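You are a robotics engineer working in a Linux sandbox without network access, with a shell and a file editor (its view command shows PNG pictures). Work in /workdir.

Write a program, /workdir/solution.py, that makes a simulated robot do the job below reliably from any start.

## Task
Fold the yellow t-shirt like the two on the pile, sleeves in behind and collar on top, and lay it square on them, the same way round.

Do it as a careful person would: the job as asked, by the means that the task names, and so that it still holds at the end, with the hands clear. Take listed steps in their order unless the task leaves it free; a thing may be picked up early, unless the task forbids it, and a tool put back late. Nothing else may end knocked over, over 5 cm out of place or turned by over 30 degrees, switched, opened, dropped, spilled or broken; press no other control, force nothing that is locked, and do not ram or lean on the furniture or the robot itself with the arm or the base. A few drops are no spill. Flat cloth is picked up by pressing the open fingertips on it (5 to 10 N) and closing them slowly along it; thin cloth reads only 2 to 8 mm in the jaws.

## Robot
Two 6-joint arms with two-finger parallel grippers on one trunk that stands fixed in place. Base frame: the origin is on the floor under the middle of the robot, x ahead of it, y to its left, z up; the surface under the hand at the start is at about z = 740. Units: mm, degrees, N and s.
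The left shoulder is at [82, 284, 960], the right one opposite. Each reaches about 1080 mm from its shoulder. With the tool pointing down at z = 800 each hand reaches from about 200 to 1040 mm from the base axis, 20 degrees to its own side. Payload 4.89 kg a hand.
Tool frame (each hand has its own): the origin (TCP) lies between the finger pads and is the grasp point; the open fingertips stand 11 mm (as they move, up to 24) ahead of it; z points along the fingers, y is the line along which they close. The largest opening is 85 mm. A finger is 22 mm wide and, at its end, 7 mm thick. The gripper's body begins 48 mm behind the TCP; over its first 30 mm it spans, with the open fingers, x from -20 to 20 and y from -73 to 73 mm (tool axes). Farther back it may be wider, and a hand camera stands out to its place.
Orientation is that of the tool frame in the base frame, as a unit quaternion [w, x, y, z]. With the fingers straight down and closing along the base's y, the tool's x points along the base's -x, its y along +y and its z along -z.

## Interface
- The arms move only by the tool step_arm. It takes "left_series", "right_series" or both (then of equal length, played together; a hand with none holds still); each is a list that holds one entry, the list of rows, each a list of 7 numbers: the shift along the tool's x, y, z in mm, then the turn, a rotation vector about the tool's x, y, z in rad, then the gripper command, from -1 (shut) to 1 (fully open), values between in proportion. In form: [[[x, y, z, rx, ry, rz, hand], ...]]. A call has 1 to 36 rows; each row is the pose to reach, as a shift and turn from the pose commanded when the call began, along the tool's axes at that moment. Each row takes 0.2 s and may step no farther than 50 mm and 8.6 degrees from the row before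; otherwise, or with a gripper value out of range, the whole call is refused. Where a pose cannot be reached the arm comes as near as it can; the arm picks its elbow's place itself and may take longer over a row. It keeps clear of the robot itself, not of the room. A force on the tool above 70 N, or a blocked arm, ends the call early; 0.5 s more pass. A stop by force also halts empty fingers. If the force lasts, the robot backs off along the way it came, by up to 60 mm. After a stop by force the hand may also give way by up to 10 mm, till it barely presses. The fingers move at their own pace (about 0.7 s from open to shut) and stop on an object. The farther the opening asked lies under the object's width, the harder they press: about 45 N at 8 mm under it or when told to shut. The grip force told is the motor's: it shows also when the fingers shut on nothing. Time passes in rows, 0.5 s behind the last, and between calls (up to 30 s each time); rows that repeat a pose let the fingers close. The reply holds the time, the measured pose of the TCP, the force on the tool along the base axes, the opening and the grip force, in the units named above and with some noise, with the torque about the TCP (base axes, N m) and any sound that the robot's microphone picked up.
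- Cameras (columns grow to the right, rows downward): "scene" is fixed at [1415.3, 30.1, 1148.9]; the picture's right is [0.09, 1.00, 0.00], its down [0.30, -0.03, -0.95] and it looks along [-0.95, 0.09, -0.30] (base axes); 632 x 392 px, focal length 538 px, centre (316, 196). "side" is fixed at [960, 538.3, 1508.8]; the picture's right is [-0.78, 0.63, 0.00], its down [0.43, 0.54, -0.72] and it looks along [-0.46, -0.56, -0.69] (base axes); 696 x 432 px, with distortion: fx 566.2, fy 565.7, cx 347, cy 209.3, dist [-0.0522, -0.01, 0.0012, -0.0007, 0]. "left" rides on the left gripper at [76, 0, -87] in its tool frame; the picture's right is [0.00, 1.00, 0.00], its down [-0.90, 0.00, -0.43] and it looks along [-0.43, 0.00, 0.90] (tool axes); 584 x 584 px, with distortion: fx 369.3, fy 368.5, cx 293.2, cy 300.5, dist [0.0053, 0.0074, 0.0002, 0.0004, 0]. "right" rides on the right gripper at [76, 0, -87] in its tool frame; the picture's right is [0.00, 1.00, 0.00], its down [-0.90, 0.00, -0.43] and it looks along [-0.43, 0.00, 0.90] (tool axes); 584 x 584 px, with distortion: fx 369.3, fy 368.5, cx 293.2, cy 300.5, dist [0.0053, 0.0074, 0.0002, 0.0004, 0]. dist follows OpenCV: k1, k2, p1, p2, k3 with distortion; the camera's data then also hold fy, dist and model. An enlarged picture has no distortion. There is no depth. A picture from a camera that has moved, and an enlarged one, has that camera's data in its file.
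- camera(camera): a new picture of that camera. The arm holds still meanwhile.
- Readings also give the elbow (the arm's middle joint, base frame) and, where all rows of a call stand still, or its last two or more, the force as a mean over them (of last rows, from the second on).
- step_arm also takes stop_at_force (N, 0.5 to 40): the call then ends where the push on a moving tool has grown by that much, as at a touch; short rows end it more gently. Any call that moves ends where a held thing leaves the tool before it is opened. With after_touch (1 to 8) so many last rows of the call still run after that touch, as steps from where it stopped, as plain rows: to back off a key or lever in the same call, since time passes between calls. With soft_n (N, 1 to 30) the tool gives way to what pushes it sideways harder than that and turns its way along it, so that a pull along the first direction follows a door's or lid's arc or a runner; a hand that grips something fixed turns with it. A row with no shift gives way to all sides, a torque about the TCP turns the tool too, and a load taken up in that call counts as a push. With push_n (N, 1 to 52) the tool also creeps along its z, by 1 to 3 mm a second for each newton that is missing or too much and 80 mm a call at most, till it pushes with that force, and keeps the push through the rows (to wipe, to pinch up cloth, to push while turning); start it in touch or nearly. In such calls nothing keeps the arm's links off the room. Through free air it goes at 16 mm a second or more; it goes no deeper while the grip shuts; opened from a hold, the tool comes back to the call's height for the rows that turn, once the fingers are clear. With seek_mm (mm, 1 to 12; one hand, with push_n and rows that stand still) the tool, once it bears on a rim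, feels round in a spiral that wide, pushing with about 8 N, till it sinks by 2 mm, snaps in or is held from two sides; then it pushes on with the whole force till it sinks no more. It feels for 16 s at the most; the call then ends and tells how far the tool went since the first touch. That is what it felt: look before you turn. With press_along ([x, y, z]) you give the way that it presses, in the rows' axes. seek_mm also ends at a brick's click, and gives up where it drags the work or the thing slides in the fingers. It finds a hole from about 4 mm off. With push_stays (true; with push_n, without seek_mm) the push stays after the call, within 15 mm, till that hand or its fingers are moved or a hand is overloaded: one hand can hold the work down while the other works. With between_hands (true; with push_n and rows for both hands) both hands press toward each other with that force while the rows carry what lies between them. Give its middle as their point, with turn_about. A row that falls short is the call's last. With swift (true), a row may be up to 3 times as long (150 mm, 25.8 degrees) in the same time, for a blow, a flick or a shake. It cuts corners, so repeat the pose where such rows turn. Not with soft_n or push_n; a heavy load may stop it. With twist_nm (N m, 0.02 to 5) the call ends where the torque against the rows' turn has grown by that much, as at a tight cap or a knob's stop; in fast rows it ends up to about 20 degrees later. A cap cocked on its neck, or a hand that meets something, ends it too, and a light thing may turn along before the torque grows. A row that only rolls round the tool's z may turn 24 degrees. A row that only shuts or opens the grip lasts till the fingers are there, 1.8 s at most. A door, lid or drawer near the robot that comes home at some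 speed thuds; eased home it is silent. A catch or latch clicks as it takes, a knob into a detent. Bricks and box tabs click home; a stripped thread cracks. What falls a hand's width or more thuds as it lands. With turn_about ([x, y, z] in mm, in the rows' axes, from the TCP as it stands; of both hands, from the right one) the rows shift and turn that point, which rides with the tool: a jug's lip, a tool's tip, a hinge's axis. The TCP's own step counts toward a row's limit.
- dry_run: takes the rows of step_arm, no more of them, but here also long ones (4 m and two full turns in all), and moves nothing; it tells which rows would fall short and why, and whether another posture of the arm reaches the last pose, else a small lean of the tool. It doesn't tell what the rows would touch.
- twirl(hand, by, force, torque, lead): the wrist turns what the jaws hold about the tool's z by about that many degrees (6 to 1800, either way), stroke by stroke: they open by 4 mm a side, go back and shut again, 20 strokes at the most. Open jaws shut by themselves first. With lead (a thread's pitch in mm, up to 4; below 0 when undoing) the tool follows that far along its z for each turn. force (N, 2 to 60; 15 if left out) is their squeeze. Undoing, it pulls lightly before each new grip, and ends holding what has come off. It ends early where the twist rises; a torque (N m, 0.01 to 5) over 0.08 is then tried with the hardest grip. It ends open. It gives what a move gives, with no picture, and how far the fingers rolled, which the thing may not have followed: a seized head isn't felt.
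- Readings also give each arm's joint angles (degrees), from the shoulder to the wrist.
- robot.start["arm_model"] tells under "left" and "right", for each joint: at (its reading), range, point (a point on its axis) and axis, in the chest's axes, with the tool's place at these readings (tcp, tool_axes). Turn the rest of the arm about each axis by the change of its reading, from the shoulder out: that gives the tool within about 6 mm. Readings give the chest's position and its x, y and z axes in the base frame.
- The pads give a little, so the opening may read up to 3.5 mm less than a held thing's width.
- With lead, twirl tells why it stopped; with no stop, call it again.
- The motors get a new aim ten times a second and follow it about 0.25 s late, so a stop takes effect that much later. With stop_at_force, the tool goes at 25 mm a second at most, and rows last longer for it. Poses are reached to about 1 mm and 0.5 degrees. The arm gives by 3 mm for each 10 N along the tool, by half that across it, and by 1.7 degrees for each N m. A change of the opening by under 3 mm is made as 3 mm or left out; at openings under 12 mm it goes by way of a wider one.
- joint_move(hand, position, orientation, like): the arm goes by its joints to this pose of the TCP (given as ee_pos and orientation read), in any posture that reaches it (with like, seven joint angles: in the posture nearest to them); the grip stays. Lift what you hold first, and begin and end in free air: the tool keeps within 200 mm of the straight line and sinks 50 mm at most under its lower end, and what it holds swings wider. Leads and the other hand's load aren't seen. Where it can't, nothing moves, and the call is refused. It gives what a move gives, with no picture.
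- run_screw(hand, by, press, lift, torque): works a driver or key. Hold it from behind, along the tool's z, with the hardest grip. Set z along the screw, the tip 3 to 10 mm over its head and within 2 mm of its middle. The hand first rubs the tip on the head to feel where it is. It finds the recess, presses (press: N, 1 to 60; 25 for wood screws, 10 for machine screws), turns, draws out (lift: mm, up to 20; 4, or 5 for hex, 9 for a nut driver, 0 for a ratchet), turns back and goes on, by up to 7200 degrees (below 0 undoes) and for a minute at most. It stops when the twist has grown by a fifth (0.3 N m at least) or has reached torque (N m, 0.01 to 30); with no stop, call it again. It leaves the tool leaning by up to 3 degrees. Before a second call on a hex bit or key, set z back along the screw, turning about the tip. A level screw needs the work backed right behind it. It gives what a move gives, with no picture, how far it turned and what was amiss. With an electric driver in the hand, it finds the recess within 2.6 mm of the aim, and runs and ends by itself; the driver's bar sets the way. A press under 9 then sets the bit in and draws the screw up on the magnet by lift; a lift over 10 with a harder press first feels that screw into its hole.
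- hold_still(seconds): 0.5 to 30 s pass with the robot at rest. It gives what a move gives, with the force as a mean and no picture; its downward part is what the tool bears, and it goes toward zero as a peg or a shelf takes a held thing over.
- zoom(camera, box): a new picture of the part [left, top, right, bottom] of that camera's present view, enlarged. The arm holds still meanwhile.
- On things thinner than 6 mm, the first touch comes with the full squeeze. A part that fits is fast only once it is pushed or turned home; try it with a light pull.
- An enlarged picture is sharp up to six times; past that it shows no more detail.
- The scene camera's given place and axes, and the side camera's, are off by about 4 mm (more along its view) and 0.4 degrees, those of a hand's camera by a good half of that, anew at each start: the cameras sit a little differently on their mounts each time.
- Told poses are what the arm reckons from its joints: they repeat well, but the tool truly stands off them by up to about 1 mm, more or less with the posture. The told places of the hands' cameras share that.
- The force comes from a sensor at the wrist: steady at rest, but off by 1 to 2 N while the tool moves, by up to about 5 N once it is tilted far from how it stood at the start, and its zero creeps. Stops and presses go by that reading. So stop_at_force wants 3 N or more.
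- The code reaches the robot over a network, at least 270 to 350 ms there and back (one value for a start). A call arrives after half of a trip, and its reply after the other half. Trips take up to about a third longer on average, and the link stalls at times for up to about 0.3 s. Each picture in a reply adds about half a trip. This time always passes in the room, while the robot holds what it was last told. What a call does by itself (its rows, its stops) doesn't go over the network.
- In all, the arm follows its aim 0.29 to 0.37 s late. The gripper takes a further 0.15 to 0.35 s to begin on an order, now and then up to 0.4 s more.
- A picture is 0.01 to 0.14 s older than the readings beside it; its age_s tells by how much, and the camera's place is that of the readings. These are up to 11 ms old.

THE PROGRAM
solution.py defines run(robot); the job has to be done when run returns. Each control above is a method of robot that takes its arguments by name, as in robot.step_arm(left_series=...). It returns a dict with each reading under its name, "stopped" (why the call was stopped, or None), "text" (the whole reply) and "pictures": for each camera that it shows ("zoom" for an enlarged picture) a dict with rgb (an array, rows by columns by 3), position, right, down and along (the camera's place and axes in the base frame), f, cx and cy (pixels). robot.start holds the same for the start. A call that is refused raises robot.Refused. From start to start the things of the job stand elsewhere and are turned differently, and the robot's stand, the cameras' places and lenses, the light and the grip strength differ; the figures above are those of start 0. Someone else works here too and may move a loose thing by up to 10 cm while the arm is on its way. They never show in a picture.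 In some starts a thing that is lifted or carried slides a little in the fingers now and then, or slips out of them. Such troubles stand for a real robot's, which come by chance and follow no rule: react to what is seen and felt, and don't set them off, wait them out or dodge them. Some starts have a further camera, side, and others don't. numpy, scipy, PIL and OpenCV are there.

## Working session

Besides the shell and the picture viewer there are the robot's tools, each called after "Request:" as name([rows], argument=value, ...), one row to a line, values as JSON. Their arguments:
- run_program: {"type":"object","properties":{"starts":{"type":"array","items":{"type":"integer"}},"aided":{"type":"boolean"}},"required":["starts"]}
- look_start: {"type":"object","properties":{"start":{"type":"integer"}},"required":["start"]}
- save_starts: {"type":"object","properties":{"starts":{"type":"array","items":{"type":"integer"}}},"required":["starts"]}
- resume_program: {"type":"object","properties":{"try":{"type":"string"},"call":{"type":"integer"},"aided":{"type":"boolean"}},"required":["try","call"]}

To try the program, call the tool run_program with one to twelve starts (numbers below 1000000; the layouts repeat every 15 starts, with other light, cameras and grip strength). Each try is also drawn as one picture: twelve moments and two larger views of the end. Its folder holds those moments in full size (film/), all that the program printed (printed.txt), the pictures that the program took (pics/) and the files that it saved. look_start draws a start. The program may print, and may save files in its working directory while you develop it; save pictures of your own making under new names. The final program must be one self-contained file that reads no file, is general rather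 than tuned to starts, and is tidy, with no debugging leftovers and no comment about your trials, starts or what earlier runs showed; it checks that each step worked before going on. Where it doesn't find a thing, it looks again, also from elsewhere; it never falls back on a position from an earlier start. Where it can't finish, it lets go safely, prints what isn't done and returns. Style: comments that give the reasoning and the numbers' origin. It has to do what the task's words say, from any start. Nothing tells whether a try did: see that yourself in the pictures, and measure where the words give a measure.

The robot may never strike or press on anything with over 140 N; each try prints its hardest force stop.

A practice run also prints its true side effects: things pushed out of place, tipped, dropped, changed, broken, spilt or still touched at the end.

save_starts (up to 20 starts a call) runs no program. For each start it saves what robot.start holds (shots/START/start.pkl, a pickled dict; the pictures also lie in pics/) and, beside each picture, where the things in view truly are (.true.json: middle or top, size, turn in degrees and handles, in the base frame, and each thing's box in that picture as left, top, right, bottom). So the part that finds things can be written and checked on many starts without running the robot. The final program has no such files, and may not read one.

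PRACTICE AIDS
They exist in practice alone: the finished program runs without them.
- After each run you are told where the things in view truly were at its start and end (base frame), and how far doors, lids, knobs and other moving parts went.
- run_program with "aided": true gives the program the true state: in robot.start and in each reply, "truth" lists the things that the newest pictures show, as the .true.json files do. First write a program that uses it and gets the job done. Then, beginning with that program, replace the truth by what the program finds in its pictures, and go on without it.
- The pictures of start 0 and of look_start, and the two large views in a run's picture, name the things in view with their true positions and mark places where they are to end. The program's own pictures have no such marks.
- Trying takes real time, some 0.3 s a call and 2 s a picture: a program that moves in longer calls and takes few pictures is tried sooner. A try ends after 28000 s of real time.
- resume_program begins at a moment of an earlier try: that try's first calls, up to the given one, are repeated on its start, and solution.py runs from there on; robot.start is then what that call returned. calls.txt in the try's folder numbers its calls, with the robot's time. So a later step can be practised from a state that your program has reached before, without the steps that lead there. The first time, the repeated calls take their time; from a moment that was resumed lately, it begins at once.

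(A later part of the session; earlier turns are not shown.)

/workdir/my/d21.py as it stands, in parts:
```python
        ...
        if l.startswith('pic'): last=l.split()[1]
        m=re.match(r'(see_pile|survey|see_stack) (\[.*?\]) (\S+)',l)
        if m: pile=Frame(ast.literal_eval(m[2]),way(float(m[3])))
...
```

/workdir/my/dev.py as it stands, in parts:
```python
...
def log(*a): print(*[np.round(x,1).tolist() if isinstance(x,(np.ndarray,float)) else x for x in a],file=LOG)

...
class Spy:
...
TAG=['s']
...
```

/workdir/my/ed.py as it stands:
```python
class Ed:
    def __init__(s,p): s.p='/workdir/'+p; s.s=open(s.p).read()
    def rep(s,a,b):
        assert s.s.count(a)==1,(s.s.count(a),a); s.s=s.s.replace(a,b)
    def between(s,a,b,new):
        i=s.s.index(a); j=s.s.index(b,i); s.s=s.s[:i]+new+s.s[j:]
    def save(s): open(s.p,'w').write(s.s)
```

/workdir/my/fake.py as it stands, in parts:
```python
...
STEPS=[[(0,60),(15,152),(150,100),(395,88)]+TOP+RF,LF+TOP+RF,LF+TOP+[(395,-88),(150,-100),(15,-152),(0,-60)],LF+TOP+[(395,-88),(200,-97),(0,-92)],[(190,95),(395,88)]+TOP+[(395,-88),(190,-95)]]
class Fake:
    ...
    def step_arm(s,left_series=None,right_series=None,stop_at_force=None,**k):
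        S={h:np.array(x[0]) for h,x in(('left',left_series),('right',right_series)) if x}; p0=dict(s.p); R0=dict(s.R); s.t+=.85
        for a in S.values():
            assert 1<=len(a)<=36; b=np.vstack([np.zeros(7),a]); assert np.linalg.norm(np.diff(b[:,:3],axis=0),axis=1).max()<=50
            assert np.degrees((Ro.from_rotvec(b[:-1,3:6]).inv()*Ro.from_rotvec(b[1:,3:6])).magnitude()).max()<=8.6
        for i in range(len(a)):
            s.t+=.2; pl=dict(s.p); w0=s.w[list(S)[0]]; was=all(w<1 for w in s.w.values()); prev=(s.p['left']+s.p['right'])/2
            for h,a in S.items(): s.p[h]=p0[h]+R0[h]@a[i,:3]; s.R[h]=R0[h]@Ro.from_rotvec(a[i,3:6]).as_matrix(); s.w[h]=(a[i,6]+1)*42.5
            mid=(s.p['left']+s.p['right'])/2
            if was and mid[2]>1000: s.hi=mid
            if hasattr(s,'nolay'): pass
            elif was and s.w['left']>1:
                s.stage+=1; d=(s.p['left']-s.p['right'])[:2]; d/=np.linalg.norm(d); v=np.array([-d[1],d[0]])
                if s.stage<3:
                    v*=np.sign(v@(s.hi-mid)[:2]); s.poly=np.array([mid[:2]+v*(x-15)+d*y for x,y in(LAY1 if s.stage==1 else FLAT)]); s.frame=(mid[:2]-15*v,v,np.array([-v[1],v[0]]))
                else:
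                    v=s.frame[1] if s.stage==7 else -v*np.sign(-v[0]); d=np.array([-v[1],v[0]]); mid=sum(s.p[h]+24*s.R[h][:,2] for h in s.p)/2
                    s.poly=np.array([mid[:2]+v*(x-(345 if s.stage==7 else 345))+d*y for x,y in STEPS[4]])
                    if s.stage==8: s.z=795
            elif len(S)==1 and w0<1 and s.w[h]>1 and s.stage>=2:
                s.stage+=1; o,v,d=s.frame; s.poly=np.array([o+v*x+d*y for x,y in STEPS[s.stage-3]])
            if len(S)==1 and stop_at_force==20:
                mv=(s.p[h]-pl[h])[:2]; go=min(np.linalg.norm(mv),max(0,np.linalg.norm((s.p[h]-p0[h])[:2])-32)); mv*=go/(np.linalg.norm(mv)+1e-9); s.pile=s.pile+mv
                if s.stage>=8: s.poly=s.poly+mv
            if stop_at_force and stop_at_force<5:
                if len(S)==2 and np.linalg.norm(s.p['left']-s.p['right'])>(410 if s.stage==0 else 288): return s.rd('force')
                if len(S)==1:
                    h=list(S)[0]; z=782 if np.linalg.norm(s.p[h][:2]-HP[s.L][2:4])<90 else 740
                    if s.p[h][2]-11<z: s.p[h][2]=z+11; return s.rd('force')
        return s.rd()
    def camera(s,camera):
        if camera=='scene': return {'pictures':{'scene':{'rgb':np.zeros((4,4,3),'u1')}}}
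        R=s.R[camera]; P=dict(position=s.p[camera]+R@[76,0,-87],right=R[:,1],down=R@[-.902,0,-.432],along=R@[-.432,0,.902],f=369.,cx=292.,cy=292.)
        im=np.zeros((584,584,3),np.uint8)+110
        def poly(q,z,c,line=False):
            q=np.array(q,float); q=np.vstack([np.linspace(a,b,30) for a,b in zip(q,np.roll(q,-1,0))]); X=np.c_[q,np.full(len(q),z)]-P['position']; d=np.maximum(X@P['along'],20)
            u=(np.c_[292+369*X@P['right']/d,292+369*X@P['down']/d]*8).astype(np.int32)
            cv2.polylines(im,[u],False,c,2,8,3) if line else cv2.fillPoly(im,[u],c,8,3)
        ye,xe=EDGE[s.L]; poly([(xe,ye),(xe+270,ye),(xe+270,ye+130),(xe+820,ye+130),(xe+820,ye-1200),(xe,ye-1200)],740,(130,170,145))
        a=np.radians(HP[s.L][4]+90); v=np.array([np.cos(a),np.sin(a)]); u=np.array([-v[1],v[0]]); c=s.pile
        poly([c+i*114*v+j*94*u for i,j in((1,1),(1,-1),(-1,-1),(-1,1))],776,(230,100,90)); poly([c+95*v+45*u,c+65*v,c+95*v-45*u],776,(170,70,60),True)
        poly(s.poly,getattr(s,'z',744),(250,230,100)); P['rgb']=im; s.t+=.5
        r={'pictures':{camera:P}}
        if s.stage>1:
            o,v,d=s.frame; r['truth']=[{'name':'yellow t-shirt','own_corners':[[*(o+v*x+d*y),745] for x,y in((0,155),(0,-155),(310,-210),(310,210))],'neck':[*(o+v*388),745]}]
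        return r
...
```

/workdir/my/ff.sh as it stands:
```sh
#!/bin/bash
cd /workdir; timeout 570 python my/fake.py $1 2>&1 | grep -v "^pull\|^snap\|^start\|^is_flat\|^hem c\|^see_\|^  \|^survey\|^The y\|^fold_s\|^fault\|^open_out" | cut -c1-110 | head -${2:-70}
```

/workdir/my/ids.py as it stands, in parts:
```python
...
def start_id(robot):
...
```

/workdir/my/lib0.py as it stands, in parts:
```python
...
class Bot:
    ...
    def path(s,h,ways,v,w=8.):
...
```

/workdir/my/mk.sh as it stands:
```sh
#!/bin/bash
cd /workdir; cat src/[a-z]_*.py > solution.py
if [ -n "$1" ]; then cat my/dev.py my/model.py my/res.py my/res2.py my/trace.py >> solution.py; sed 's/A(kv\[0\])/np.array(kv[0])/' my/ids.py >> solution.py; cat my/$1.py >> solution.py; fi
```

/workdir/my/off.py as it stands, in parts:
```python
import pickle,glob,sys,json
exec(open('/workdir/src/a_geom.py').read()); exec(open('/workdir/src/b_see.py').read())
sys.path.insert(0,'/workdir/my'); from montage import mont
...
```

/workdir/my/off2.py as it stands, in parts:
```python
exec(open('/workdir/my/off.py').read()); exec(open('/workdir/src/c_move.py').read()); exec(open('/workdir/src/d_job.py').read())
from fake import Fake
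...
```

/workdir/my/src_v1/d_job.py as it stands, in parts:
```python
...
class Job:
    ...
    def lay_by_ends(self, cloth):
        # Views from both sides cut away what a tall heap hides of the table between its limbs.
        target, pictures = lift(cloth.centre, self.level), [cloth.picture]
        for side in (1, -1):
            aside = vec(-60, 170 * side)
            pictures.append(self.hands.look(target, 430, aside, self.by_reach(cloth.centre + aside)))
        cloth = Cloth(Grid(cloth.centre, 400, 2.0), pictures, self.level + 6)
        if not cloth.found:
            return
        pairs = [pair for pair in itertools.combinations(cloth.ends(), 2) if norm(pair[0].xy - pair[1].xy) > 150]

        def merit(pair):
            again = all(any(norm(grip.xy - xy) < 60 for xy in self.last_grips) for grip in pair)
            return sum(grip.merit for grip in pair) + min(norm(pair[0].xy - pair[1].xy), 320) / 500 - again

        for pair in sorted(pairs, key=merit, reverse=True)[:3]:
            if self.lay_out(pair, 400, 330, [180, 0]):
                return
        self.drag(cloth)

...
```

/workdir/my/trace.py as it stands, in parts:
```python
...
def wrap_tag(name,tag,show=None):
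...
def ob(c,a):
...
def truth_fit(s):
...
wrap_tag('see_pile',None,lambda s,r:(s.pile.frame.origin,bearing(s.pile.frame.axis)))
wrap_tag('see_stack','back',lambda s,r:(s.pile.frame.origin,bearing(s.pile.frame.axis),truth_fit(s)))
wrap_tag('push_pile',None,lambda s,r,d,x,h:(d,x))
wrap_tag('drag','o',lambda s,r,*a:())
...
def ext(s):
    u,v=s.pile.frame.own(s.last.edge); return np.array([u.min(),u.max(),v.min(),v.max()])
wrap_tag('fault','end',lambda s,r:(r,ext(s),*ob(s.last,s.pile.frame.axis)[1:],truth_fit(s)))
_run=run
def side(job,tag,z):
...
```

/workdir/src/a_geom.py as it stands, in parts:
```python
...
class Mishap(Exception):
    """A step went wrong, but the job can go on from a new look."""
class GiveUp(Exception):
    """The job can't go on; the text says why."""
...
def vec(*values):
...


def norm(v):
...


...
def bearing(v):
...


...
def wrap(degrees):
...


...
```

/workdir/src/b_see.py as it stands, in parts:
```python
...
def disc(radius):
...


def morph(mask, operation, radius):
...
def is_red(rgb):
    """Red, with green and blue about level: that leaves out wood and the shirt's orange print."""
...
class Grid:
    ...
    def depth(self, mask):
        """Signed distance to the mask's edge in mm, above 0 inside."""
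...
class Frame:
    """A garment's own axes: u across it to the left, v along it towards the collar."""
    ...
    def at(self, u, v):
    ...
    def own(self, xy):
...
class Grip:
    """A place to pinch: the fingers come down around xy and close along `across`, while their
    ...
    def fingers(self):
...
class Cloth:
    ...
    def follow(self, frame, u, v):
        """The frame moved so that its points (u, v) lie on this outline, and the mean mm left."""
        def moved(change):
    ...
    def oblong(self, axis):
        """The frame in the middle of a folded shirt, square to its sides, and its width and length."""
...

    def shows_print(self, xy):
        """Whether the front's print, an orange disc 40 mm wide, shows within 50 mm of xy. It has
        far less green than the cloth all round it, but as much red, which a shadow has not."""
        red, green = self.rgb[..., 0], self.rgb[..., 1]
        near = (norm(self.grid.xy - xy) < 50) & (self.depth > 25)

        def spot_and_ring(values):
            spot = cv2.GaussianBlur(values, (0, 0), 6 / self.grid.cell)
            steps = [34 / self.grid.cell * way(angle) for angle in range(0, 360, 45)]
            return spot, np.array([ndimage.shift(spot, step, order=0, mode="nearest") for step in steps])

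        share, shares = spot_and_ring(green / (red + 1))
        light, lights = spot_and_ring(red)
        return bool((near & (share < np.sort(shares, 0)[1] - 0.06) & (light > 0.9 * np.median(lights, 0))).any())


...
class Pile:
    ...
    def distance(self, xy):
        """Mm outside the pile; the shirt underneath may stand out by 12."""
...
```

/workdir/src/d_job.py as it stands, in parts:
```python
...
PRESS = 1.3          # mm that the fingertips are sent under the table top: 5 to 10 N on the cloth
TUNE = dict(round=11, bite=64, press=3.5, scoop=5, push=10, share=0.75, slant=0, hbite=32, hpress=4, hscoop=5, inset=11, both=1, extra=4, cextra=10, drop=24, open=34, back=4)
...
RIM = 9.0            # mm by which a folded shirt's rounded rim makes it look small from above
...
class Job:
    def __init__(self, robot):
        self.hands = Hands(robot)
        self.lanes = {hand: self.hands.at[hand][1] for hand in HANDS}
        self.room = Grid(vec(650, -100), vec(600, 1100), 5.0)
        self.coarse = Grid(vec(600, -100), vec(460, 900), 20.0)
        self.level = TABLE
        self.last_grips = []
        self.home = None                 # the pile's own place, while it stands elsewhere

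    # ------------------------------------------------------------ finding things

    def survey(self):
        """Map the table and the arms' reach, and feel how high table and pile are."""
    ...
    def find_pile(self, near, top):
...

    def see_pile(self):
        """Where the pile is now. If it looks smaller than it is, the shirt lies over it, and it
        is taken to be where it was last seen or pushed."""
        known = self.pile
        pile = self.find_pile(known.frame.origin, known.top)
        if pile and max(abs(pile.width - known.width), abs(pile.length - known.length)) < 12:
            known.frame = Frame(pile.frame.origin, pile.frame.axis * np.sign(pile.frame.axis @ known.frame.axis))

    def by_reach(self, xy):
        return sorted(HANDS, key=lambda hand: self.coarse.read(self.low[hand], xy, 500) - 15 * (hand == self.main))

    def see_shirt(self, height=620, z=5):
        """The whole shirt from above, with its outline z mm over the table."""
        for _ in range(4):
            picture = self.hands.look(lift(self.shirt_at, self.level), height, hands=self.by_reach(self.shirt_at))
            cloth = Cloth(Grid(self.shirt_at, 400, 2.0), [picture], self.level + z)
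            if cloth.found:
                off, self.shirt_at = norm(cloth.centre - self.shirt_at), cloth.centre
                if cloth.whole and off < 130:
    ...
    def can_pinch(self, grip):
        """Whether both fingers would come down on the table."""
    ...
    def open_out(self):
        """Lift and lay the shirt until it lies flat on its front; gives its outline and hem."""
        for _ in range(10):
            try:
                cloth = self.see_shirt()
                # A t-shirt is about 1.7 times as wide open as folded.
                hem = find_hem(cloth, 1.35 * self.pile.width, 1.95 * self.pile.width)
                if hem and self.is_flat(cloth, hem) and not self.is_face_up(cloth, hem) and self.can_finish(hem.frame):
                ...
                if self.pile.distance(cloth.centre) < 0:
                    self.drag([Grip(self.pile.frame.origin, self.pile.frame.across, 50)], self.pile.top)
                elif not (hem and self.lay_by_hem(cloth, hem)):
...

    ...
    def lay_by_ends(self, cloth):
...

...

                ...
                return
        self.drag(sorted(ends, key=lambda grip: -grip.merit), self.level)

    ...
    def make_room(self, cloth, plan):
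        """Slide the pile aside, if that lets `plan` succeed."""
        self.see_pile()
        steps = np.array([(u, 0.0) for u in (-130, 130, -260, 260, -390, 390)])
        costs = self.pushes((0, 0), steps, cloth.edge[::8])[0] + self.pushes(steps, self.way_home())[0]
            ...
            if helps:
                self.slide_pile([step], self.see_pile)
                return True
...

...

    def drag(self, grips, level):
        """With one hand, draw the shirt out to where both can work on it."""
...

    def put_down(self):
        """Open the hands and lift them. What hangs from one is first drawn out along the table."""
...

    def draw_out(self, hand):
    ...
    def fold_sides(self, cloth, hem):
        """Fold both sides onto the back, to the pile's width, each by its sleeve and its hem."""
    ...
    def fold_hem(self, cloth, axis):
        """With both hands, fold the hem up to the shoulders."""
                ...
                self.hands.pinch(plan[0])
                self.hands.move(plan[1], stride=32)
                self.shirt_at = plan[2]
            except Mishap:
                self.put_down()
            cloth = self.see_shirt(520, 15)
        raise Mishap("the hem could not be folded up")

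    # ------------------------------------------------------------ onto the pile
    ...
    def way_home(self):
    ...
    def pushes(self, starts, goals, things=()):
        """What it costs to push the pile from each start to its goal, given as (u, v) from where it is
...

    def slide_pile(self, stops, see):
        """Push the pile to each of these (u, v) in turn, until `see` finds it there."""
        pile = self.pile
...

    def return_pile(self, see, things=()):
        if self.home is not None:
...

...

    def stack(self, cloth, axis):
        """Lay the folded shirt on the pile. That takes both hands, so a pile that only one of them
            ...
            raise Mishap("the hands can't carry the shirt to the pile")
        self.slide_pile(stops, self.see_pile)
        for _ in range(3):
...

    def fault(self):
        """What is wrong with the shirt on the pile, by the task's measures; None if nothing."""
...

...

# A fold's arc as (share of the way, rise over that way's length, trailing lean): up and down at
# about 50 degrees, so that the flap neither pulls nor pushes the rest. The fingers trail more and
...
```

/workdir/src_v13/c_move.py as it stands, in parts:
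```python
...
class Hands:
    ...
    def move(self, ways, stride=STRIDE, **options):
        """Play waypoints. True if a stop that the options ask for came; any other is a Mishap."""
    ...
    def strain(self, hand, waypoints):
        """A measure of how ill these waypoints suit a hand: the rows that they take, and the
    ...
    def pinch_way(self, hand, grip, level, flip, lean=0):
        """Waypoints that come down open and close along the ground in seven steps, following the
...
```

View /workdir/my/v.png

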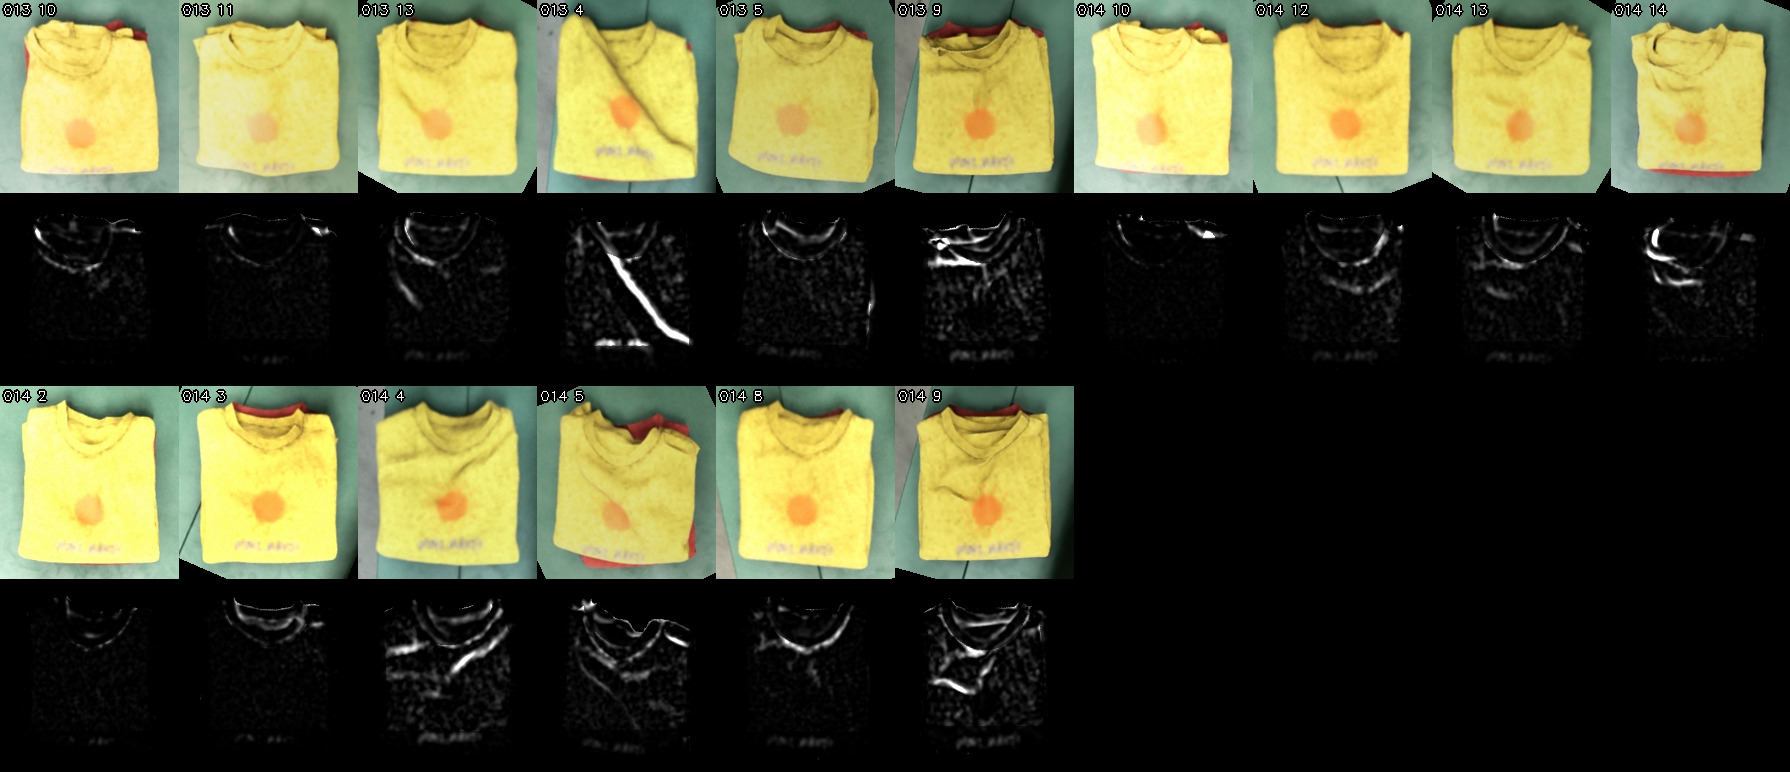

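```bash
cd /workdir; cp -r src src_v15; cat > /tmp/e.py <<'E'
import sys; sys.path.insert(0,'/workdir/my')
from ed import Ed
e=Ed('src/b_see.py')
e.rep('''    def shows_print(self, xy):''','''    def creases(self, zone):
        """The area of the dark lines in a zone, in square mm. A crease's shadow is a tenth darker than
        the cloth on both sides of it; the red channel doesn't show the orange print."""
        light = np.log(cv2.GaussianBlur(self.rgb[..., 0], (0, 0), 1.5 / self.grid.cell) + 1)
        lines = cv2.morphologyEx(light, cv2.MORPH_BLACKHAT, disc(9 / self.grid.cell))
        return (zone & (self.depth > 12) & (lines > 0.1)).sum() * self.grid.cell ** 2

    def shows_print(self, xy):''')
e.save()
e=Ed('src/d_job.py')
e.rep('''        self.home = None                 # the pile's own place, while it stands elsewhere
''','''        self.home = None                 # the pile's own place, while it stands elsewhere
        self.cover = None                # the shirt's outline in the pile's frame, while it lies on it
        self.lays = 0
''')
e.between('    def see_pile(self):','    def by_reach','''    def see_pile(self):
        """Where the pile is now. Where the shirt hides it, the shirt's own outline has to tell;
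        failing that, it is taken to be where it was last seen or pushed."""
        known = self.pile
        if self.cover is not None:
            frame, misfit = self.see_stack().follow(known.frame, *self.cover)
            if misfit < 8 and norm(frame.origin - known.frame.origin) < 110:
                known.frame = frame
            return
        pile = self.find_pile(known.frame.origin, known.top)
        if pile and max(abs(pile.width - known.width), abs(pile.length - known.length)) < 12:
            known.frame = Frame(pile.frame.origin, pile.frame.axis * np.sign(pile.frame.axis @ known.frame.axis))

    def see_stack(self):
        self.shirt_at = self.pile.frame.origin
        return self.see_shirt(520, self.pile.top - self.level + 15)

''')
e.rep('''        for _ in range(10):
            try:
                cloth = self.see_shirt()''','''        self.cover = None
        while self.lays < 30:
            self.lays += 1
            try:
                cloth = self.see_shirt()''')
e.rep('''self.drag([Grip(self.pile.frame.origin, self.pile.frame.across, 50)], self.pile.top)''','self.drag(cloth)')
e.rep('''        self.drag(sorted(ends, key=lambda grip: -grip.merit), self.level)''','''        self.drag(cloth, sorted(ends, key=lambda grip: -grip.merit))''')
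e.between('    def drag(self','    def put_down','''    def drag(self, cloth, ends=()):
        """With one hand, draw the shirt out to where both can work on it: by one of its ends, or else
        by any part. Off the pile it goes by the collar, from which its folds fall open."""
        pile = self.pile
        spots = sorted(cloth.grid.xy[::10, ::10][cloth.depth[::10, ::10] > 16],
                       key=lambda xy: norm(xy - pile.frame.at(0, pile.length / 2)))
        for grip in [*ends, *(Grip(xy, pile.frame.across, 50) for xy in spots)]:
            on_pile = pile.distance(grip.fingers()).max() < -35
            if not (on_pile or self.can_pinch(grip)):
                continue
            for hand, flip in itertools.product(self.by_reach(grip.xy), (0, 180)):
                pinch = self.hands.pinch_way(hand, grip, (pile.top if on_pile else self.level) - PRESS, flip)
                if pinch and self.hands.strain(hand, pinch) < np.inf:
                    self.hands.pinch({hand: pinch})
                    self.draw_out(hand)
                    self.see_pile()
                    return
        raise GiveUp("no part of the shirt is within reach")

''')
e.rep('self.slide_pile([step], self.see_pile)','self.slide_pile([step])')
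e.rep('''    def slide_pile(self, stops, see):
        """Push the pile to each of these (u, v) in turn, until `see` finds it there."""''','''    def slide_pile(self, stops):
        """Push the pile to each of these (u, v) in turn, until it is seen to be there."""''')
e.rep('''                see()
''','''                self.see_pile()
''')
e.between('    def return_pile','    def stack(','''    def return_pile(self):
        if self.home is not None:
            goal = self.way_home()
            self.slide_pile((self.pushes((0, 0), [goal])[1][0], goal))
            self.home = None

''')
e.rep('self.slide_pile(stops, self.see_pile)','self.slide_pile(stops)')
e.rep('''            self.hands.move(plan[1], stride=32)
            return
        raise Mishap("the folded shirt could not be picked up")''','''            self.hands.move(plan[1], stride=32)
            cloth = self.see_stack()
            if self.pile.distance(cloth.centre) > -40:
                raise Mishap("the shirt came down beside the pile")
            self.cover = self.pile.frame.own(cloth.edge[::4])
            return
        raise Mishap("the folded shirt could not be picked up")''')
e.between('    def fault(self):','# A fold\'s arc','''    def worst_flaw(self):
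        """The shirt's worst flaw on the pile, as a share of what is allowed, and its name."""
        pile, cloth = self.pile, self.see_stack()
        if not cloth.shows_print(pile.frame.at(0, -0.15 * pile.length)):
            return np.inf, "its front is not on top"
        frame, width, length = cloth.oblong(pile.frame.axis)
        size, outline = vec(pile.width, pile.length) + RIM, np.array(pile.frame.own(cloth.edge))
        low, high = outline.min(1), outline.max(1)
        # Where the pile shows beside the shirt, that tells the offset of their edges directly.
        red = morph(is_red(cloth.rgb) & ~cloth.mask, cv2.MORPH_OPEN, 2) & (pile.distance(cloth.grid.xy) < 60)
        both = np.hstack([outline, pile.frame.own(cloth.grid.xy[red])])
        offsets = np.r_[low + size / 2, high - size / 2, both.min(1) - low, both.max(1) - high]
        across, along = frame.own(cloth.edge)
        fold = [cloth.run(frame.at(share * width, 0), -frame.axis) for share in np.linspace(-0.4, 0.4, 9)]
        # The collar's seams and the lettering at the fold are dark lines that belong there.
        u, v = frame.own(cloth.grid.xy)
        plain = (np.hypot(u / 62, (v - length / 2) / 72) > 1) & (v > 38 - length / 2)
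        # 25 and 15 mm are the task's limits. Neck and shoulders alone leave a tenth of the oblong empty.
        flaws = [(abs(high - low - size).max() / 25, "it is not the size of the others"),
                 (abs(offsets).max() / 25, "its edges are off the pile's"),
                 ((abs(across).max() - width / 2) / 15, "a part of it sticks out"),
                 (abs(wrap(bearing(frame.axis) - bearing(pile.frame.axis))) / 8, "it lies askew"),
                 (np.ptp(fold) / 20, "its fold is crooked"),
                 ((1 - cloth.area / np.ptp(across) / np.ptp(along)) / 0.18, "it is not square"),
                 (cloth.creases(plain) / 700, "it is creased")]
        log('flaws', [round(float(f[0]), 2) for f in flaws])
        return max(flaws)

    # ------------------------------------------------------------ the whole job

    def work(self):
        self.survey()
        # A result near the limits is worth doing again at first, as the measures are good to 5 mm.
        for allowed in (0.8, 0.85, 0.95, 1, 1):
            try:
                self.stack(*self.fold_hem(*self.fold_sides(*self.open_out())))
                self.return_pile()
                flaw, reason = self.worst_flaw()
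                if flaw <= allowed:
                    return
            except Mishap as mishap:
                reason = mishap
                self.put_down()
            print("Not neat yet:", reason)
        raise GiveUp(reason)

    def leave(self):
        """Lay down what the hands hold, and bring the pile back if it was moved."""
        self.put_down()
        if self.home is not None:
            self.see_pile()
            self.return_pile()


''')
e.save()
e=Ed('my/trace.py')
e.rep("wrap_tag('see_stack','back',lambda s,r:(s.pile.frame.origin,bearing(s.pile.frame.axis),truth_fit(s)))","wrap_tag('see_stack','back',lambda s,r:(s.pile.frame.origin,bearing(s.pile.frame.axis),truth_fit(s)))\nwrap_tag('return_pile',None,lambda s,r:())")
e.between("wrap_tag('fault'","_run=run","""_wf=Job.worst_flaw
def wf(s):
    TAG[0]='end'; r=_wf(s); log('fault',r,ext(s),*ob(s.last,s.pile.frame.axis)[1:],truth_fit(s)); return r
Job.worst_flaw=wf
""")
e.save()
e=Ed('my/fake.py')
e.rep("""            elif was and s.w['left']>1:
                s.stage+=1;""","""            elif was and s.w['left']>1 and 2<=s.stage<6:
                s.stage+=2-s.stage%2; o,v,d=s.frame; s.poly=np.array([o+v*x+d*y for x,y in STEPS[s.stage-3]])
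            elif was and s.w['left']>1:
                s.stage+=1;""")
e.rep("stop_at_force==20","stop_at_force==30")
e.save()
E
python /tmp/e.py; cat > my/e16.py <<'E'
VAR={0:dict(),2:dict(both=0),3:dict(),4:dict(),5:dict(),7:dict(),8:dict(),9:dict(),10:dict(),11:dict(),12:dict(),13:dict(),14:dict()}
def run(robot):
    sid=start_id(robot); TUNE.update(VAR.get(sid%15,{})); log('start',sid,TUNE)
    try: _run(Spy(robot,450))
    except TimeUp: log('time up')
    except Exception: log(traceback.format_exc())
E
my/mk.sh e16; my/ff.sh 0,3,13 90
```

```text
Not neat yet: its front is not on top
== start 0 sim 217 cpu 9.1
plan_lay 20 [839.3, -185.9] ([340.0, -210.0], 190, (0, 0))
plan_lay 20 [839.3, -185.9] ([680.0, 100.0], 50, (0, 0))
fold ['right', 'left'] [np.float64(0.0), np.float64(0.0)]
fold ['right', 'left'] [np.float64(0.0), np.float64(0.0)]
fold_hem [535.2, -63.4] -131.1 179.0 223.1 ((1, 7), 15)
stack (1, 7)
return_pile
Traceback (most recent call last):
IndexError: list index out of range

Not neat yet: its front is not on top
== start 3 sim 280 cpu 8.3
plan_lay 20 [880.2, -485.0] ([330.0, -400.0], 180, (0, 0))
plan_lay 20 [880.2, -485.0] ([740.0, -190.0], 45, (0, 0))
fold ['right'] [np.float64(0.0)]
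fold ['right'] [np.float64(0.0)]
fold ['right', 'left'] [np.float64(0.0), np.float64(0.0)]
fold_hem [586.2, -343.7] -134.9 179.5 221.5 ((0.2, 7), 15)
push_pile [0.9, 0.4] 80.0
push_pile [-0.4, 0.9] 300.0
stack (1, 7)
push_pile [-0.9, -0.4] 80.7
push_pile [0.4, -0.9] 293.7
return_pile
Traceback (most recent call last):
IndexError: list index out of range

Not neat yet: its front is not on top
== start 13 sim 223 cpu 6.8
plan_lay 20 [749.1, 60.0] ([330.0, -270.0], 190, (0, 0))
plan_lay 20 [749.1, 60.0] ([610.0, -260.0], -45, (0, 0))
fold ['left', 'right'] [np.float64(0.0), np.float64(0.0)]
fold ['left', 'right'] [np.float64(0.0), np.float64(0.0)]
fold_hem [448.6, -108.2] 136.5 179.0 222.6 ((1, 0), 15)
stack (1, 7)
return_pile
Traceback (most recent call last):
IndexError: list index out of range
```

```bash
cd /workdir; cut -c1-400 my/ids.py; cat > /tmp/e.py <<'E'
import sys; sys.path.insert(0,'/workdir/my')
from ed import Ed
e=Ed('my/fake.py')
e.rep("P['rgb']=im; s.t+=.5","""P['rgb']=im; s.t+=.5
        if s.stage>=8: poly([s.poly.mean(0)-60*v+20*np.array([np.cos(a),np.sin(a)]) for a in np.arange(0,6.2,.5)],795,(250,150,60))""")
e.save()
E
python /tmp/e.py; my/ff.sh 13 90; grep "^fault\|^flaws" /tmp/fk/log.txt | cut -c1-200
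```

```text
IDS={(194, -682, 1248): 3, (1381, -96, 1231): 23, (85, -535, 1249): 8, (1059, -552, 1165): 5, (1228, 354, 1199): 17, (162, -598, 1175): 35, (1334, 44, 1121): 26, (1336, 264, 1064): 27, (870, 245, 1254): 21, (1377, -179, 1247): 9, (1383, 50, 1131): 2, (281, 712, 1113): 11, (995, -627, 1101): 25, (1101, 765, 1135): 13, (1091, 105, 1088): 6, (1017, -532, 1098): 14, (1139, 412, 1224): 19, (261, -570, 
def start_id(robot):
    p=robot.start['pictures']['scene']['position']
    return min(IDS.items(),key=lambda kv:np.linalg.norm(A(kv[0])-p))[1]
== start 13 sim 203 cpu 6.5
plan_lay 20 [749.1, 60.0] ([330.0, -270.0], 190, (0, 0))
plan_lay 20 [749.1, 60.0] ([610.0, -260.0], -45, (0, 0))
fold ['left', 'right'] [np.float64(0.0), np.float64(0.0)]
fold ['left', 'right'] [np.float64(0.0), np.float64(0.0)]
fold_hem [448.6, -108.2] 136.5 179.0 222.6 ((1, 0), 15)
stack (1, 7)
return_pile
flaws [0.05, 0.33, 0.23, 0.55, 0.05, 0.37, 0.0]
flaws [0.05, 0.33, 0.23, 0.55, 0.05, 0.37, 0.0]
fault (np.float64(0.5452330581608003), 'it lies askew') [-90.7, 106.4, -118.2, 118.5] 21.7 183.0 227.3 
```

```bash
cd /workdir; cat > my/e16.py <<'E'
VAR={}
REDO={28,26,17}
_wf2=Job.worst_flaw
def wf2(s):
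    r=_wf2(s)
    if SID[0] in REDO: REDO.clear(); return 9,'forced'
    return r
Job.worst_flaw=wf2
SID=[0]
def run(robot):
    SID[0]=sid=start_id(robot); TUNE.update(VAR.get(sid%15,{})); log('start',sid,TUNE)
    try: _run(Spy(robot,450))
    except TimeUp: log('time up')
    except Exception: log(traceback.format_exc())
E
my/mk.sh e16; my/ff.sh 0 90 | tail -3
```

```text
stack (1, 7)
return_pile
flaws [0.25, 0.36, 0.21, 0.37, 0.0, 0.32, 0.0]
```

Request:
run_program(starts=[15,17,18,19,20,22,23,24,25,26,28,29], aided=true)

```text
start 15: the program ran to its end; ended at 281 s after 119 calls; force stops 0; side effects: none; picture: runs/016_start15/film.png
truly, at the start (base frame, mm): yellow t-shirt middle [801.0, 66.0, 762.0], its own corners (two of the hem, then the upper outer ends) [[767.0, 85.0, 742.0], [749.0, 69.0, 742.0], [782.0, -23.0, 741.0], [730.0, 183.0, 743.0]], the middle of its top edge [817.0, 114.0, 741.0], 27% lying open; folded red t-shirt middle [839.0, -186.0, 771.0], turned -93.0 degrees; folded blue t-shirt middle [849.0, -187.0, 750.0], turned -96.0 degrees
truly, at the end (base frame, mm): yellow t-shirt middle [831.0, -181.0, 795.0], its own corners (two of the hem, then the upper outer ends) [[938.0, -157.0, 796.0], [934.0, -220.0, 796.0], [831.0, -249.0, 797.0], [848.0, -121.0, 791.0]], the middle of its top edge [934.0, -182.0, 789.0], 26% lying open; folded red t-shirt middle [839.0, -186.0, 771.0], turned -93.0 degrees; folded blue t-shirt middle [849.0, -187.0, 750.0], turned -96.0 degrees
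The yellow t-shirt lies folded on the pile.

start 17: the program ran to its end; ended at 454 s after 151 calls; force stops 0; side effects: child tee is still touched; picture: runs/016_start17/film.png
truly, at the start (base frame, mm): yellow t-shirt middle [703.0, -82.0, 762.0], its own corners (two of the hem, then the upper outer ends) [[664.0, -74.0, 742.0], [652.0, -95.0, 741.0], [710.0, -173.0, 741.0], [601.0, 9.0, 743.0]], the middle of its top edge [704.0, -32.0, 741.0], 27% lying open; folded red t-shirt middle [740.0, -361.0, 771.0], turned -90.0 degrees; folded blue t-shirt middle [750.0, -358.0, 750.0], turned -92.0 degrees
truly, at the end (base frame, mm): yellow t-shirt middle [384.0, -510.0, 831.0], its own corners (two of the hem, then the upper outer ends) [[438.0, -496.0, 845.0], [467.0, -522.0, 785.0], [365.0, -534.0, 753.0], [355.0, -527.0, 881.0]], the middle of its top edge [414.0, -545.0, 909.0], 15% lying open; folded red t-shirt middle [740.0, -361.0, 771.0], turned -91.0 degrees; folded blue t-shirt middle [750.0, -358.0, 750.0], turned -92.0 degrees
Not neat yet: forced

start 18: the program ran to its end; ended at 451 s after 172 calls; force stops 0; side effects: none; picture: runs/016_start18/film.png
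truly, at the start (base frame, mm): yellow t-shirt middle [844.0, -176.0, 762.0], its own corners (two of the hem, then the upper outer ends) [[805.0, -175.0, 742.0], [797.0, -198.0, 741.0], [867.0, -264.0, 741.0], [728.0, -105.0, 743.0]], the middle of its top edge [836.0, -127.0, 741.0], 27% lying open; folded red t-shirt middle [880.0, -485.0, 771.0], turned -69.0 degrees; folded blue t-shirt middle [888.0, -476.0, 750.0], turned -72.0 degrees
truly, at the end (base frame, mm): yellow t-shirt middle [473.0, -480.0, 765.0], its own corners (two of the hem, then the upper outer ends) [[505.0, -595.0, 753.0], [501.0, -512.0, 742.0], [426.0, -469.0, 755.0], [515.0, -498.0, 772.0]], the middle of its top edge [475.0, -597.0, 767.0], 21% lying open
Not neat yet: its edges are off the pile's

start 19: the program ran to its end; ended at 380 s after 142 calls; force stops 0; side effects: none; picture: runs/016_start19/film.png
truly, at the start (base frame, mm): yellow t-shirt middle [794.0, -222.0, 762.0], its own corners (two of the hem, then the upper outer ends) [[755.0, -217.0, 742.0], [744.0, -238.0, 741.0], [807.0, -312.0, 741.0], [686.0, -137.0, 742.0]], the middle of its top edge [791.0, -172.0, 741.0], 28% lying open; folded red t-shirt middle [828.0, -522.0, 771.0], turned -88.0 degrees; folded blue t-shirt middle [838.0, -517.0, 750.0], turned -90.0 degrees
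truly, at the end (base frame, mm): yellow t-shirt middle [807.0, -529.0, 796.0], its own corners (two of the hem, then the upper outer ends) [[915.0, -516.0, 793.0], [906.0, -583.0, 797.0], [782.0, -547.0, 809.0], [823.0, -463.0, 797.0]], the middle of its top edge [906.0, -538.0, 791.0], 26% lying open; folded red t-shirt middle [837.0, -504.0, 771.0], turned -87.0 degrees; folded blue t-shirt middle [848.0, -470.0, 750.0], turned -81.0 degrees
The yellow t-shirt lies folded on the pile.

start 20: the program ran to its end; ended at 312 s after 130 calls; force stops 0; side effects: none; picture: runs/016_start20/film.png
truly, at the start (base frame, mm): yellow t-shirt middle [708.0, 26.0, 762.0], its own corners (two of the hem, then the upper outer ends) [[669.0, 34.0, 742.0], [657.0, 13.0, 742.0], [715.0, -65.0, 741.0], [607.0, 117.0, 743.0]], the middle of its top edge [709.0, 76.0, 741.0], 27% lying open; folded red t-shirt middle [791.0, -253.0, 771.0], turned -112.0 degrees; folded blue t-shirt middle [800.0, -249.0, 750.0], turned -114.0 degrees
truly, at the end (base frame, mm): yellow t-shirt middle [788.0, -242.0, 795.0], its own corners (two of the hem, then the upper outer ends) [[886.0, -205.0, 794.0], [881.0, -292.0, 799.0], [781.0, -272.0, 791.0], [795.0, -195.0, 790.0]], the middle of its top edge [884.0, -274.0, 789.0], 26% lying open; folded red t-shirt middle [786.0, -248.0, 771.0], turned -104.0 degrees; folded blue t-shirt middle [786.0, -244.0, 750.0], turned -107.0 degrees
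The yellow t-shirt lies folded on the pile.

start 22: the program ran to its end; ended at 451 s after 176 calls; force stops 0; side effects: child tee is still touched; picture: runs/016_start22/film.png
truly, at the start (base frame, mm): yellow t-shirt middle [733.0, 359.0, 762.0], its own corners (two of the hem, then the upper outer ends) [[696.0, 372.0, 742.0], [682.0, 352.0, 741.0], [731.0, 268.0, 741.0], [647.0, 466.0, 734.0]], the middle of its top edge [739.0, 409.0, 741.0], 27% lying open
truly, at the end (base frame, mm): yellow t-shirt middle [325.0, -35.0, 760.0], its own corners (two of the hem, then the upper outer ends) [[378.0, 80.0, 742.0], [318.0, -24.0, 747.0], [274.0, -87.0, 753.0], [355.0, 103.0, 755.0]], the middle of its top edge [353.0, -56.0, 741.0], 19% lying open; folded red t-shirt middle [784.0, 63.0, 771.0], turned -79.0 degrees; folded blue t-shirt middle [795.0, 74.0, 750.0], turned -82.0 degrees
Not neat yet: it is creased

start 23: the program ran to its end; ended at 456 s after 161 calls; force stops 0; side effects: child tee is still touched; picture: runs/016_start23/film.png
truly, at the start (base frame, mm): yellow t-shirt middle [842.0, -171.0, 762.0], its own corners (two of the hem, then the upper outer ends) [[802.0, -172.0, 742.0], [796.0, -195.0, 741.0], [871.0, -257.0, 741.0], [721.0, -107.0, 743.0]], the middle of its top edge [830.0, -122.0, 741.0], 27% lying open; folded red t-shirt middle [807.0, -482.0, 771.0], turned -105.0 degrees; folded blue t-shirt middle [817.0, -482.0, 750.0], turned -107.0 degrees
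truly, at the end (base frame, mm): yellow t-shirt middle [419.0, -507.0, 757.0], its own corners (two of the hem, then the upper outer ends) [[425.0, -601.0, 743.0], [424.0, -578.0, 741.0], [397.0, -538.0, 756.0], [443.0, -480.0, 764.0]], the middle of its top edge [422.0, -600.0, 744.0], 19% lying open; folded red t-shirt middle [800.0, -485.0, 771.0], turned -106.0 degrees; folded blue t-shirt middle [805.0, -487.0, 750.0], turned -109.0 degrees
Not neat yet: its fold is crooked

start 24: the program ran to its end; ended at 398 s after 148 calls; force stops 0; side effects: none; picture: runs/016_start24/film.png
truly, at the start (base frame, mm): yellow t-shirt middle [836.0, -206.0, 762.0], its own corners (two of the hem, then the upper outer ends) [[798.0, -200.0, 742.0], [786.0, -221.0, 742.0], [847.0, -296.0, 741.0], [731.0, -119.0, 743.0]], the middle of its top edge [835.0, -156.0, 741.0], 27% lying open
truly, at the end (base frame, mm): yellow t-shirt middle [898.0, -510.0, 795.0], its own corners (two of the hem, then the upper outer ends) [[973.0, -428.0, 802.0], [993.0, -513.0, 792.0], [905.0, -523.0, 786.0], [883.0, -457.0, 796.0]], the middle of its top edge [988.0, -453.0, 794.0], 28% lying open; folded red t-shirt middle [907.0, -487.0, 771.0], turned -62.0 degrees; folded blue t-shirt middle [910.0, -477.0, 750.0], turned -59.0 degrees
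The yellow t-shirt lies folded on the pile.

start 25: the program ran to its end; ended at 258 s after 108 calls; force stops 0; side effects: none; picture: runs/016_start25/film.png
truly, at the start (base frame, mm): yellow t-shirt middle [743.0, 20.0, 766.0], its own corners (two of the hem, then the upper outer ends) [[707.0, 34.0, 742.0], [694.0, 14.0, 742.0], [750.0, -66.0, 741.0], [648.0, 110.0, 741.0]], the middle of its top edge [748.0, 75.0, 741.0], 24% lying open; folded red t-shirt middle [766.0, -286.0, 771.0], turned -95.0 degrees; folded blue t-shirt middle [776.0, -287.0, 750.0], turned -97.0 degrees
truly, at the end (base frame, mm): yellow t-shirt middle [764.0, -280.0, 794.0], its own corners (two of the hem, then the upper outer ends) [[869.0, -256.0, 795.0], [853.0, -336.0, 800.0], [773.0, -342.0, 792.0], [796.0, -238.0, 791.0]], the middle of its top edge [869.0, -283.0, 794.0], 26% lying open; folded red t-shirt middle [766.0, -286.0, 771.0], turned -95.0 degrees; folded blue t-shirt middle [776.0, -287.0, 750.0], turned -97.0 degrees
The yellow t-shirt lies folded on the pile.

start 26: the program ran to its end; ended at 454 s after 179 calls; force stops 2, the hardest at 70 N; side effects: none; picture: runs/016_start26/film.png
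truly, at the start (base frame, mm): yellow t-shirt middle [736.0, 29.0, 766.0], its own corners (two of the hem, then the upper outer ends) [[699.0, 38.0, 742.0], [688.0, 17.0, 742.0], [753.0, -56.0, 741.0], [631.0, 106.0, 741.0]], the middle of its top edge [735.0, 83.0, 741.0], 24% lying open; folded red t-shirt middle [746.0, -256.0, 771.0], turned -82.0 degrees; folded blue t-shirt middle [757.0, -245.0, 750.0], turned -84.0 degrees
truly, at the end (base frame, mm): yellow t-shirt middle [346.0, -212.0, 749.0], its own corners (two of the hem, then the upper outer ends) [[330.0, 53.0, 755.0], [516.0, -86.0, 748.0], [432.0, -385.0, 750.0], [404.0, -263.0, 770.0]], the middle of its top edge [223.0, -375.0, 742.0], 59% lying open
Not neat yet: forced

start 28: the program ran to its end; ended at 454 s after 177 calls; force stops 1, the hardest at 70 N; side effects: child tee is still touched; picture: runs/016_start28/film.png
truly, at the start (base frame, mm): yellow t-shirt middle [696.0, 330.0, 762.0], its own corners (two of the hem, then the upper outer ends) [[660.0, 346.0, 742.0], [645.0, 328.0, 742.0], [685.0, 240.0, 741.0], [615.0, 440.0, 743.0]], the middle of its top edge [708.0, 379.0, 741.0], 27% lying open; folded red t-shirt middle [749.0, 60.0, 771.0], turned -64.0 degrees; folded blue t-shirt middle [756.0, 65.0, 750.0], turned -67.0 degrees
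truly, at the end (base frame, mm): yellow t-shirt middle [639.0, -19.0, 917.0], its own corners (two of the hem, then the upper outer ends) [[635.0, -160.0, 1056.0], [644.0, -158.0, 905.0], [574.0, -80.0, 752.0], [640.0, 156.0, 1077.0]], the middle of its top edge [622.0, 112.0, 841.0], 18% lying open; folded red t-shirt middle [749.0, 60.0, 771.0], turned -64.0 degrees; folded blue t-shirt middle [756.0, 65.0, 750.0], turned -67.0 degrees
Not neat yet: forced

start 29: the program ran to its end; ended at 371 s after 152 calls; force stops 0; side effects: none; picture: runs/016_start29/film.png
truly, at the start (base frame, mm): yellow t-shirt middle [774.0, 52.0, 762.0], its own corners (two of the hem, then the upper outer ends) [[738.0, 67.0, 742.0], [722.0, 49.0, 741.0], [764.0, -39.0, 741.0], [695.0, 165.0, 737.0]], the middle of its top edge [784.0, 101.0, 741.0], 27% lying open; folded red t-shirt middle [777.0, -283.0, 771.0], turned -72.0 degrees; folded blue t-shirt middle [786.0, -273.0, 750.0], turned -75.0 degrees
truly, at the end (base frame, mm): yellow t-shirt middle [759.0, -292.0, 795.0], its own corners (two of the hem, then the upper outer ends) [[831.0, -230.0, 794.0], [843.0, -299.0, 806.0], [753.0, -338.0, 791.0], [760.0, -226.0, 791.0]], the middle of its top edge [844.0, -259.0, 803.0], 28% lying open; folded red t-shirt middle [777.0, -283.0, 771.0], turned -72.0 degrees; folded blue t-shirt middle [786.0, -273.0, 750.0], turned -75.0 degrees
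The yellow t-shirt lies folded on the pile.
```

```bash
cd /workdir; sed -i 's/(see_pile|survey|see_stack)/(see_pile|survey)/' my/d21.py; rm -f my/v.png; python my/d17.py 016 15,17,18,19,20,22,23,24,25,26,28,29 0.6 12; for s in 15 17 18 19 20 22 23 24 25 26 28 29; do echo "== $s"; grep -h "^flaws\|^MISH\|^GIVE\|^fold \|^Trace" runs/016_start$s/log.txt | sed "s/np.float64//g" | cut -c1-100 | tr '\n' ';'; echo; grep -h "^fault" runs/016_start$s/log.txt | sed 's/.*TRUE/TRUE/'; done
```

```text
== 15
fold ['right', 'left'] [(0.0), (0.0)];fold ['right', 'left'] [(0.0), (0.0)];MISHAP a pinch missed the cloth;fold ['right', 'left'] [(0.0), (0.0)];MISHAP a pinch missed the cloth;fold ['right', 'left'] [(0.0), (0.0)];flaws [0.18, 0.29, 0.17, 0.23, 0.35, 0.49, 0.09];
TRUE corners [[-88, -105], [-83, 87], [84, 100], [97, -101]] neck [9.0, 95.0] top 35.0 pile [839.0, -186.0] -93.0
== 17
fold ['right', 'left'] [(0.0), (3.0)];fold ['right', 'left'] [(0.0), (0.0)];flaws [0.74, 0.62, 0.17, 0.19, 0.25, 0.26, 1.67];MISHAP stopped in row 4 (right hand): the held thing left the tool; the commanded pose is now the me;
TRUE corners [[94, -104], [-100, -101], [-82, 98], [101, 84]] neck [-24.0, 74.0] top 43.0 pile [740.0, -361.0] -90.0
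== 18
fold ['right'] [(0.0)];fold ['right'] [(0.0)];fold ['right', 'left'] [(0.0), (0.0)];flaws [0.46, 0.86, 0.13, 0.04, 0.25, 0.27, 0.38];MISHAP a pose is out of reach;
TRUE corners [[68, -127], [-115, -127], [-106, 81], [73, 69]] neck [-19.0, 72.0] top 32.0 pile [881.0, -468.0] -65.0
== 19
fold ['right'] [(0.0)];fold ['right'] [(0.0)];fold ['right', 'left'] [(0.0), (0.0)];flaws [0.44, 0.66, 0.2, 0.44, 0.4, 0.53, 0.5];
TRUE corners [[-113, -129], [-125, 53], [43, 80], [82, -112]] neck [-38.0, 67.0] top 38.0 pile [837.0, -504.0] -87.0
== 20
fold ['right', 'left'] [(0.0), (0.0)];fold ['right', 'left'] [(0.0), (0.0)];MISHAP stopped in row 5 (right hand): the held thing left the tool; the commanded pose is now the me;fold ['right', 'left'] [(0.0), (0.0)];flaws [0.12, 0.42, 0.29, 0.26, 0.2, 0.54, 0.09];
TRUE corners [[-82, -100], [-83, 103], [88, 104], [106, -87]] neck [-2.0, 101.0] top 47.0 pile [786.0, -248.0] -104.0
== 22
fold ['left', 'right'] [(0.0), (0.0)];fold ['left', 'right'] [(0.0), (0.0)];flaws [0.28, 0.58, 0.21, 0.21, 0.15, 0.35, 1.85];MISHAP stopped in row 5 (left hand): the held thing left the tool; the commanded pose is now the mea;
TRUE corners [[81, -100], [-97, -92], [-70, 125], [86, 106]] neck [1.0, 41.0] top 57.0 pile [784.0, 62.0] -79.0
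== 23
fold ['right'] [(0.0)];fold ['right'] [(0.0)];MISHAP stopped in row 4 (right hand): the held thing left the tool; the commanded pose is now the me;fold ['right'] [(0.0)];fold ['right', 'left'] [(0.0), (0.0)];flaws [0.84, 0.47, 0.42, 0.19, 0.9, 0.57, 0.07];
TRUE corners [[-115, -69], [-112, 82], [78, 112], [93, -91]] neck [6.0, 103.0] top 40.0 pile [800.0, -485.0] -107.0
== 24
fold ['right'] [(0.0)];fold ['right'] [(0.0)];fold ['right'] [(0.0)];fold ['right', 'left'] [(0.0), (0.0)];flaws [0.54, 0.38, 0.22, 0.14, 0.35, 0.55, 0.47];
TRUE corners [[87, -107], [-110, -117], [-116, 67], [78, 82]] neck [-8.0, 87.0] top 35.0 pile [907.0, -487.0] -62.0
== 25
fold ['right', 'left'] [(0.0), (0.0)];fold ['right', 'left'] [(0.0), (0.0)];flaws [0.29, 0.57, 0.12, 0.35, 0.35, 0.47, 0.01];
TRUE corners [[-83, -101], [-88, 90], [88, 106], [100, -93]] neck [12.0, 102.0] top 32.0 pile [766.0, -286.0] -95.0
== 26
fold ['right', 'left'] [(0.0), (0.0)];fold ['right', 'left'] [(0.0), (0.0)];flaws [0.34, 0.23, 0.42, 0.07, 0.15, 0.29, 0.88];MISHAP stopped in row 33 (right hand): the force on the tool passed its limit at 70 N (the readings ;MISHAP stopped in row 18 (right hand): the force on the tool passed its limit at 70 N (the readings ;MISHAP a pinch missed the cloth;
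TRUE corners [[79, -112], [-92, -103], [-78, 100], [94, 89]] neck [-4.0, 76.0] top 43.0 pile [746.0, -256.0] -82.0
== 28
fold ['left', 'right'] [(0.0), (0.0)];fold ['left', 'right'] [(0.0), (0.0)];flaws [0.57, 0.47, 0.41, 0.29, 0.85, 0.45, 0.24];MISHAP stopped in row 5 (right hand): the held thing left the tool; the commanded pose is now the me;MISHAP stopped in row 35 (right hand): the force on the tool passed its limit at 70 N (the readings ;
TRUE corners [[87, -97], [-94, -105], [-79, 101], [107, 93]] neck [-10.0, 79.0] top 38.0 pile [749.0, 60.0] -64.0
== 29
fold ['right', 'left'] [(0.0), (0.0)];fold ['right', 'left'] [(0.0), (0.0)];flaws [0.25, 0.29, 0.14, 0.07, 0.45, 0.36, 0.46];
TRUE corners [[89, -108], [-95, -114], [-86, 91], [83, 93]] neck [2.0, 71.0] top 37.0 pile [777.0, -283.0] -72.0
```

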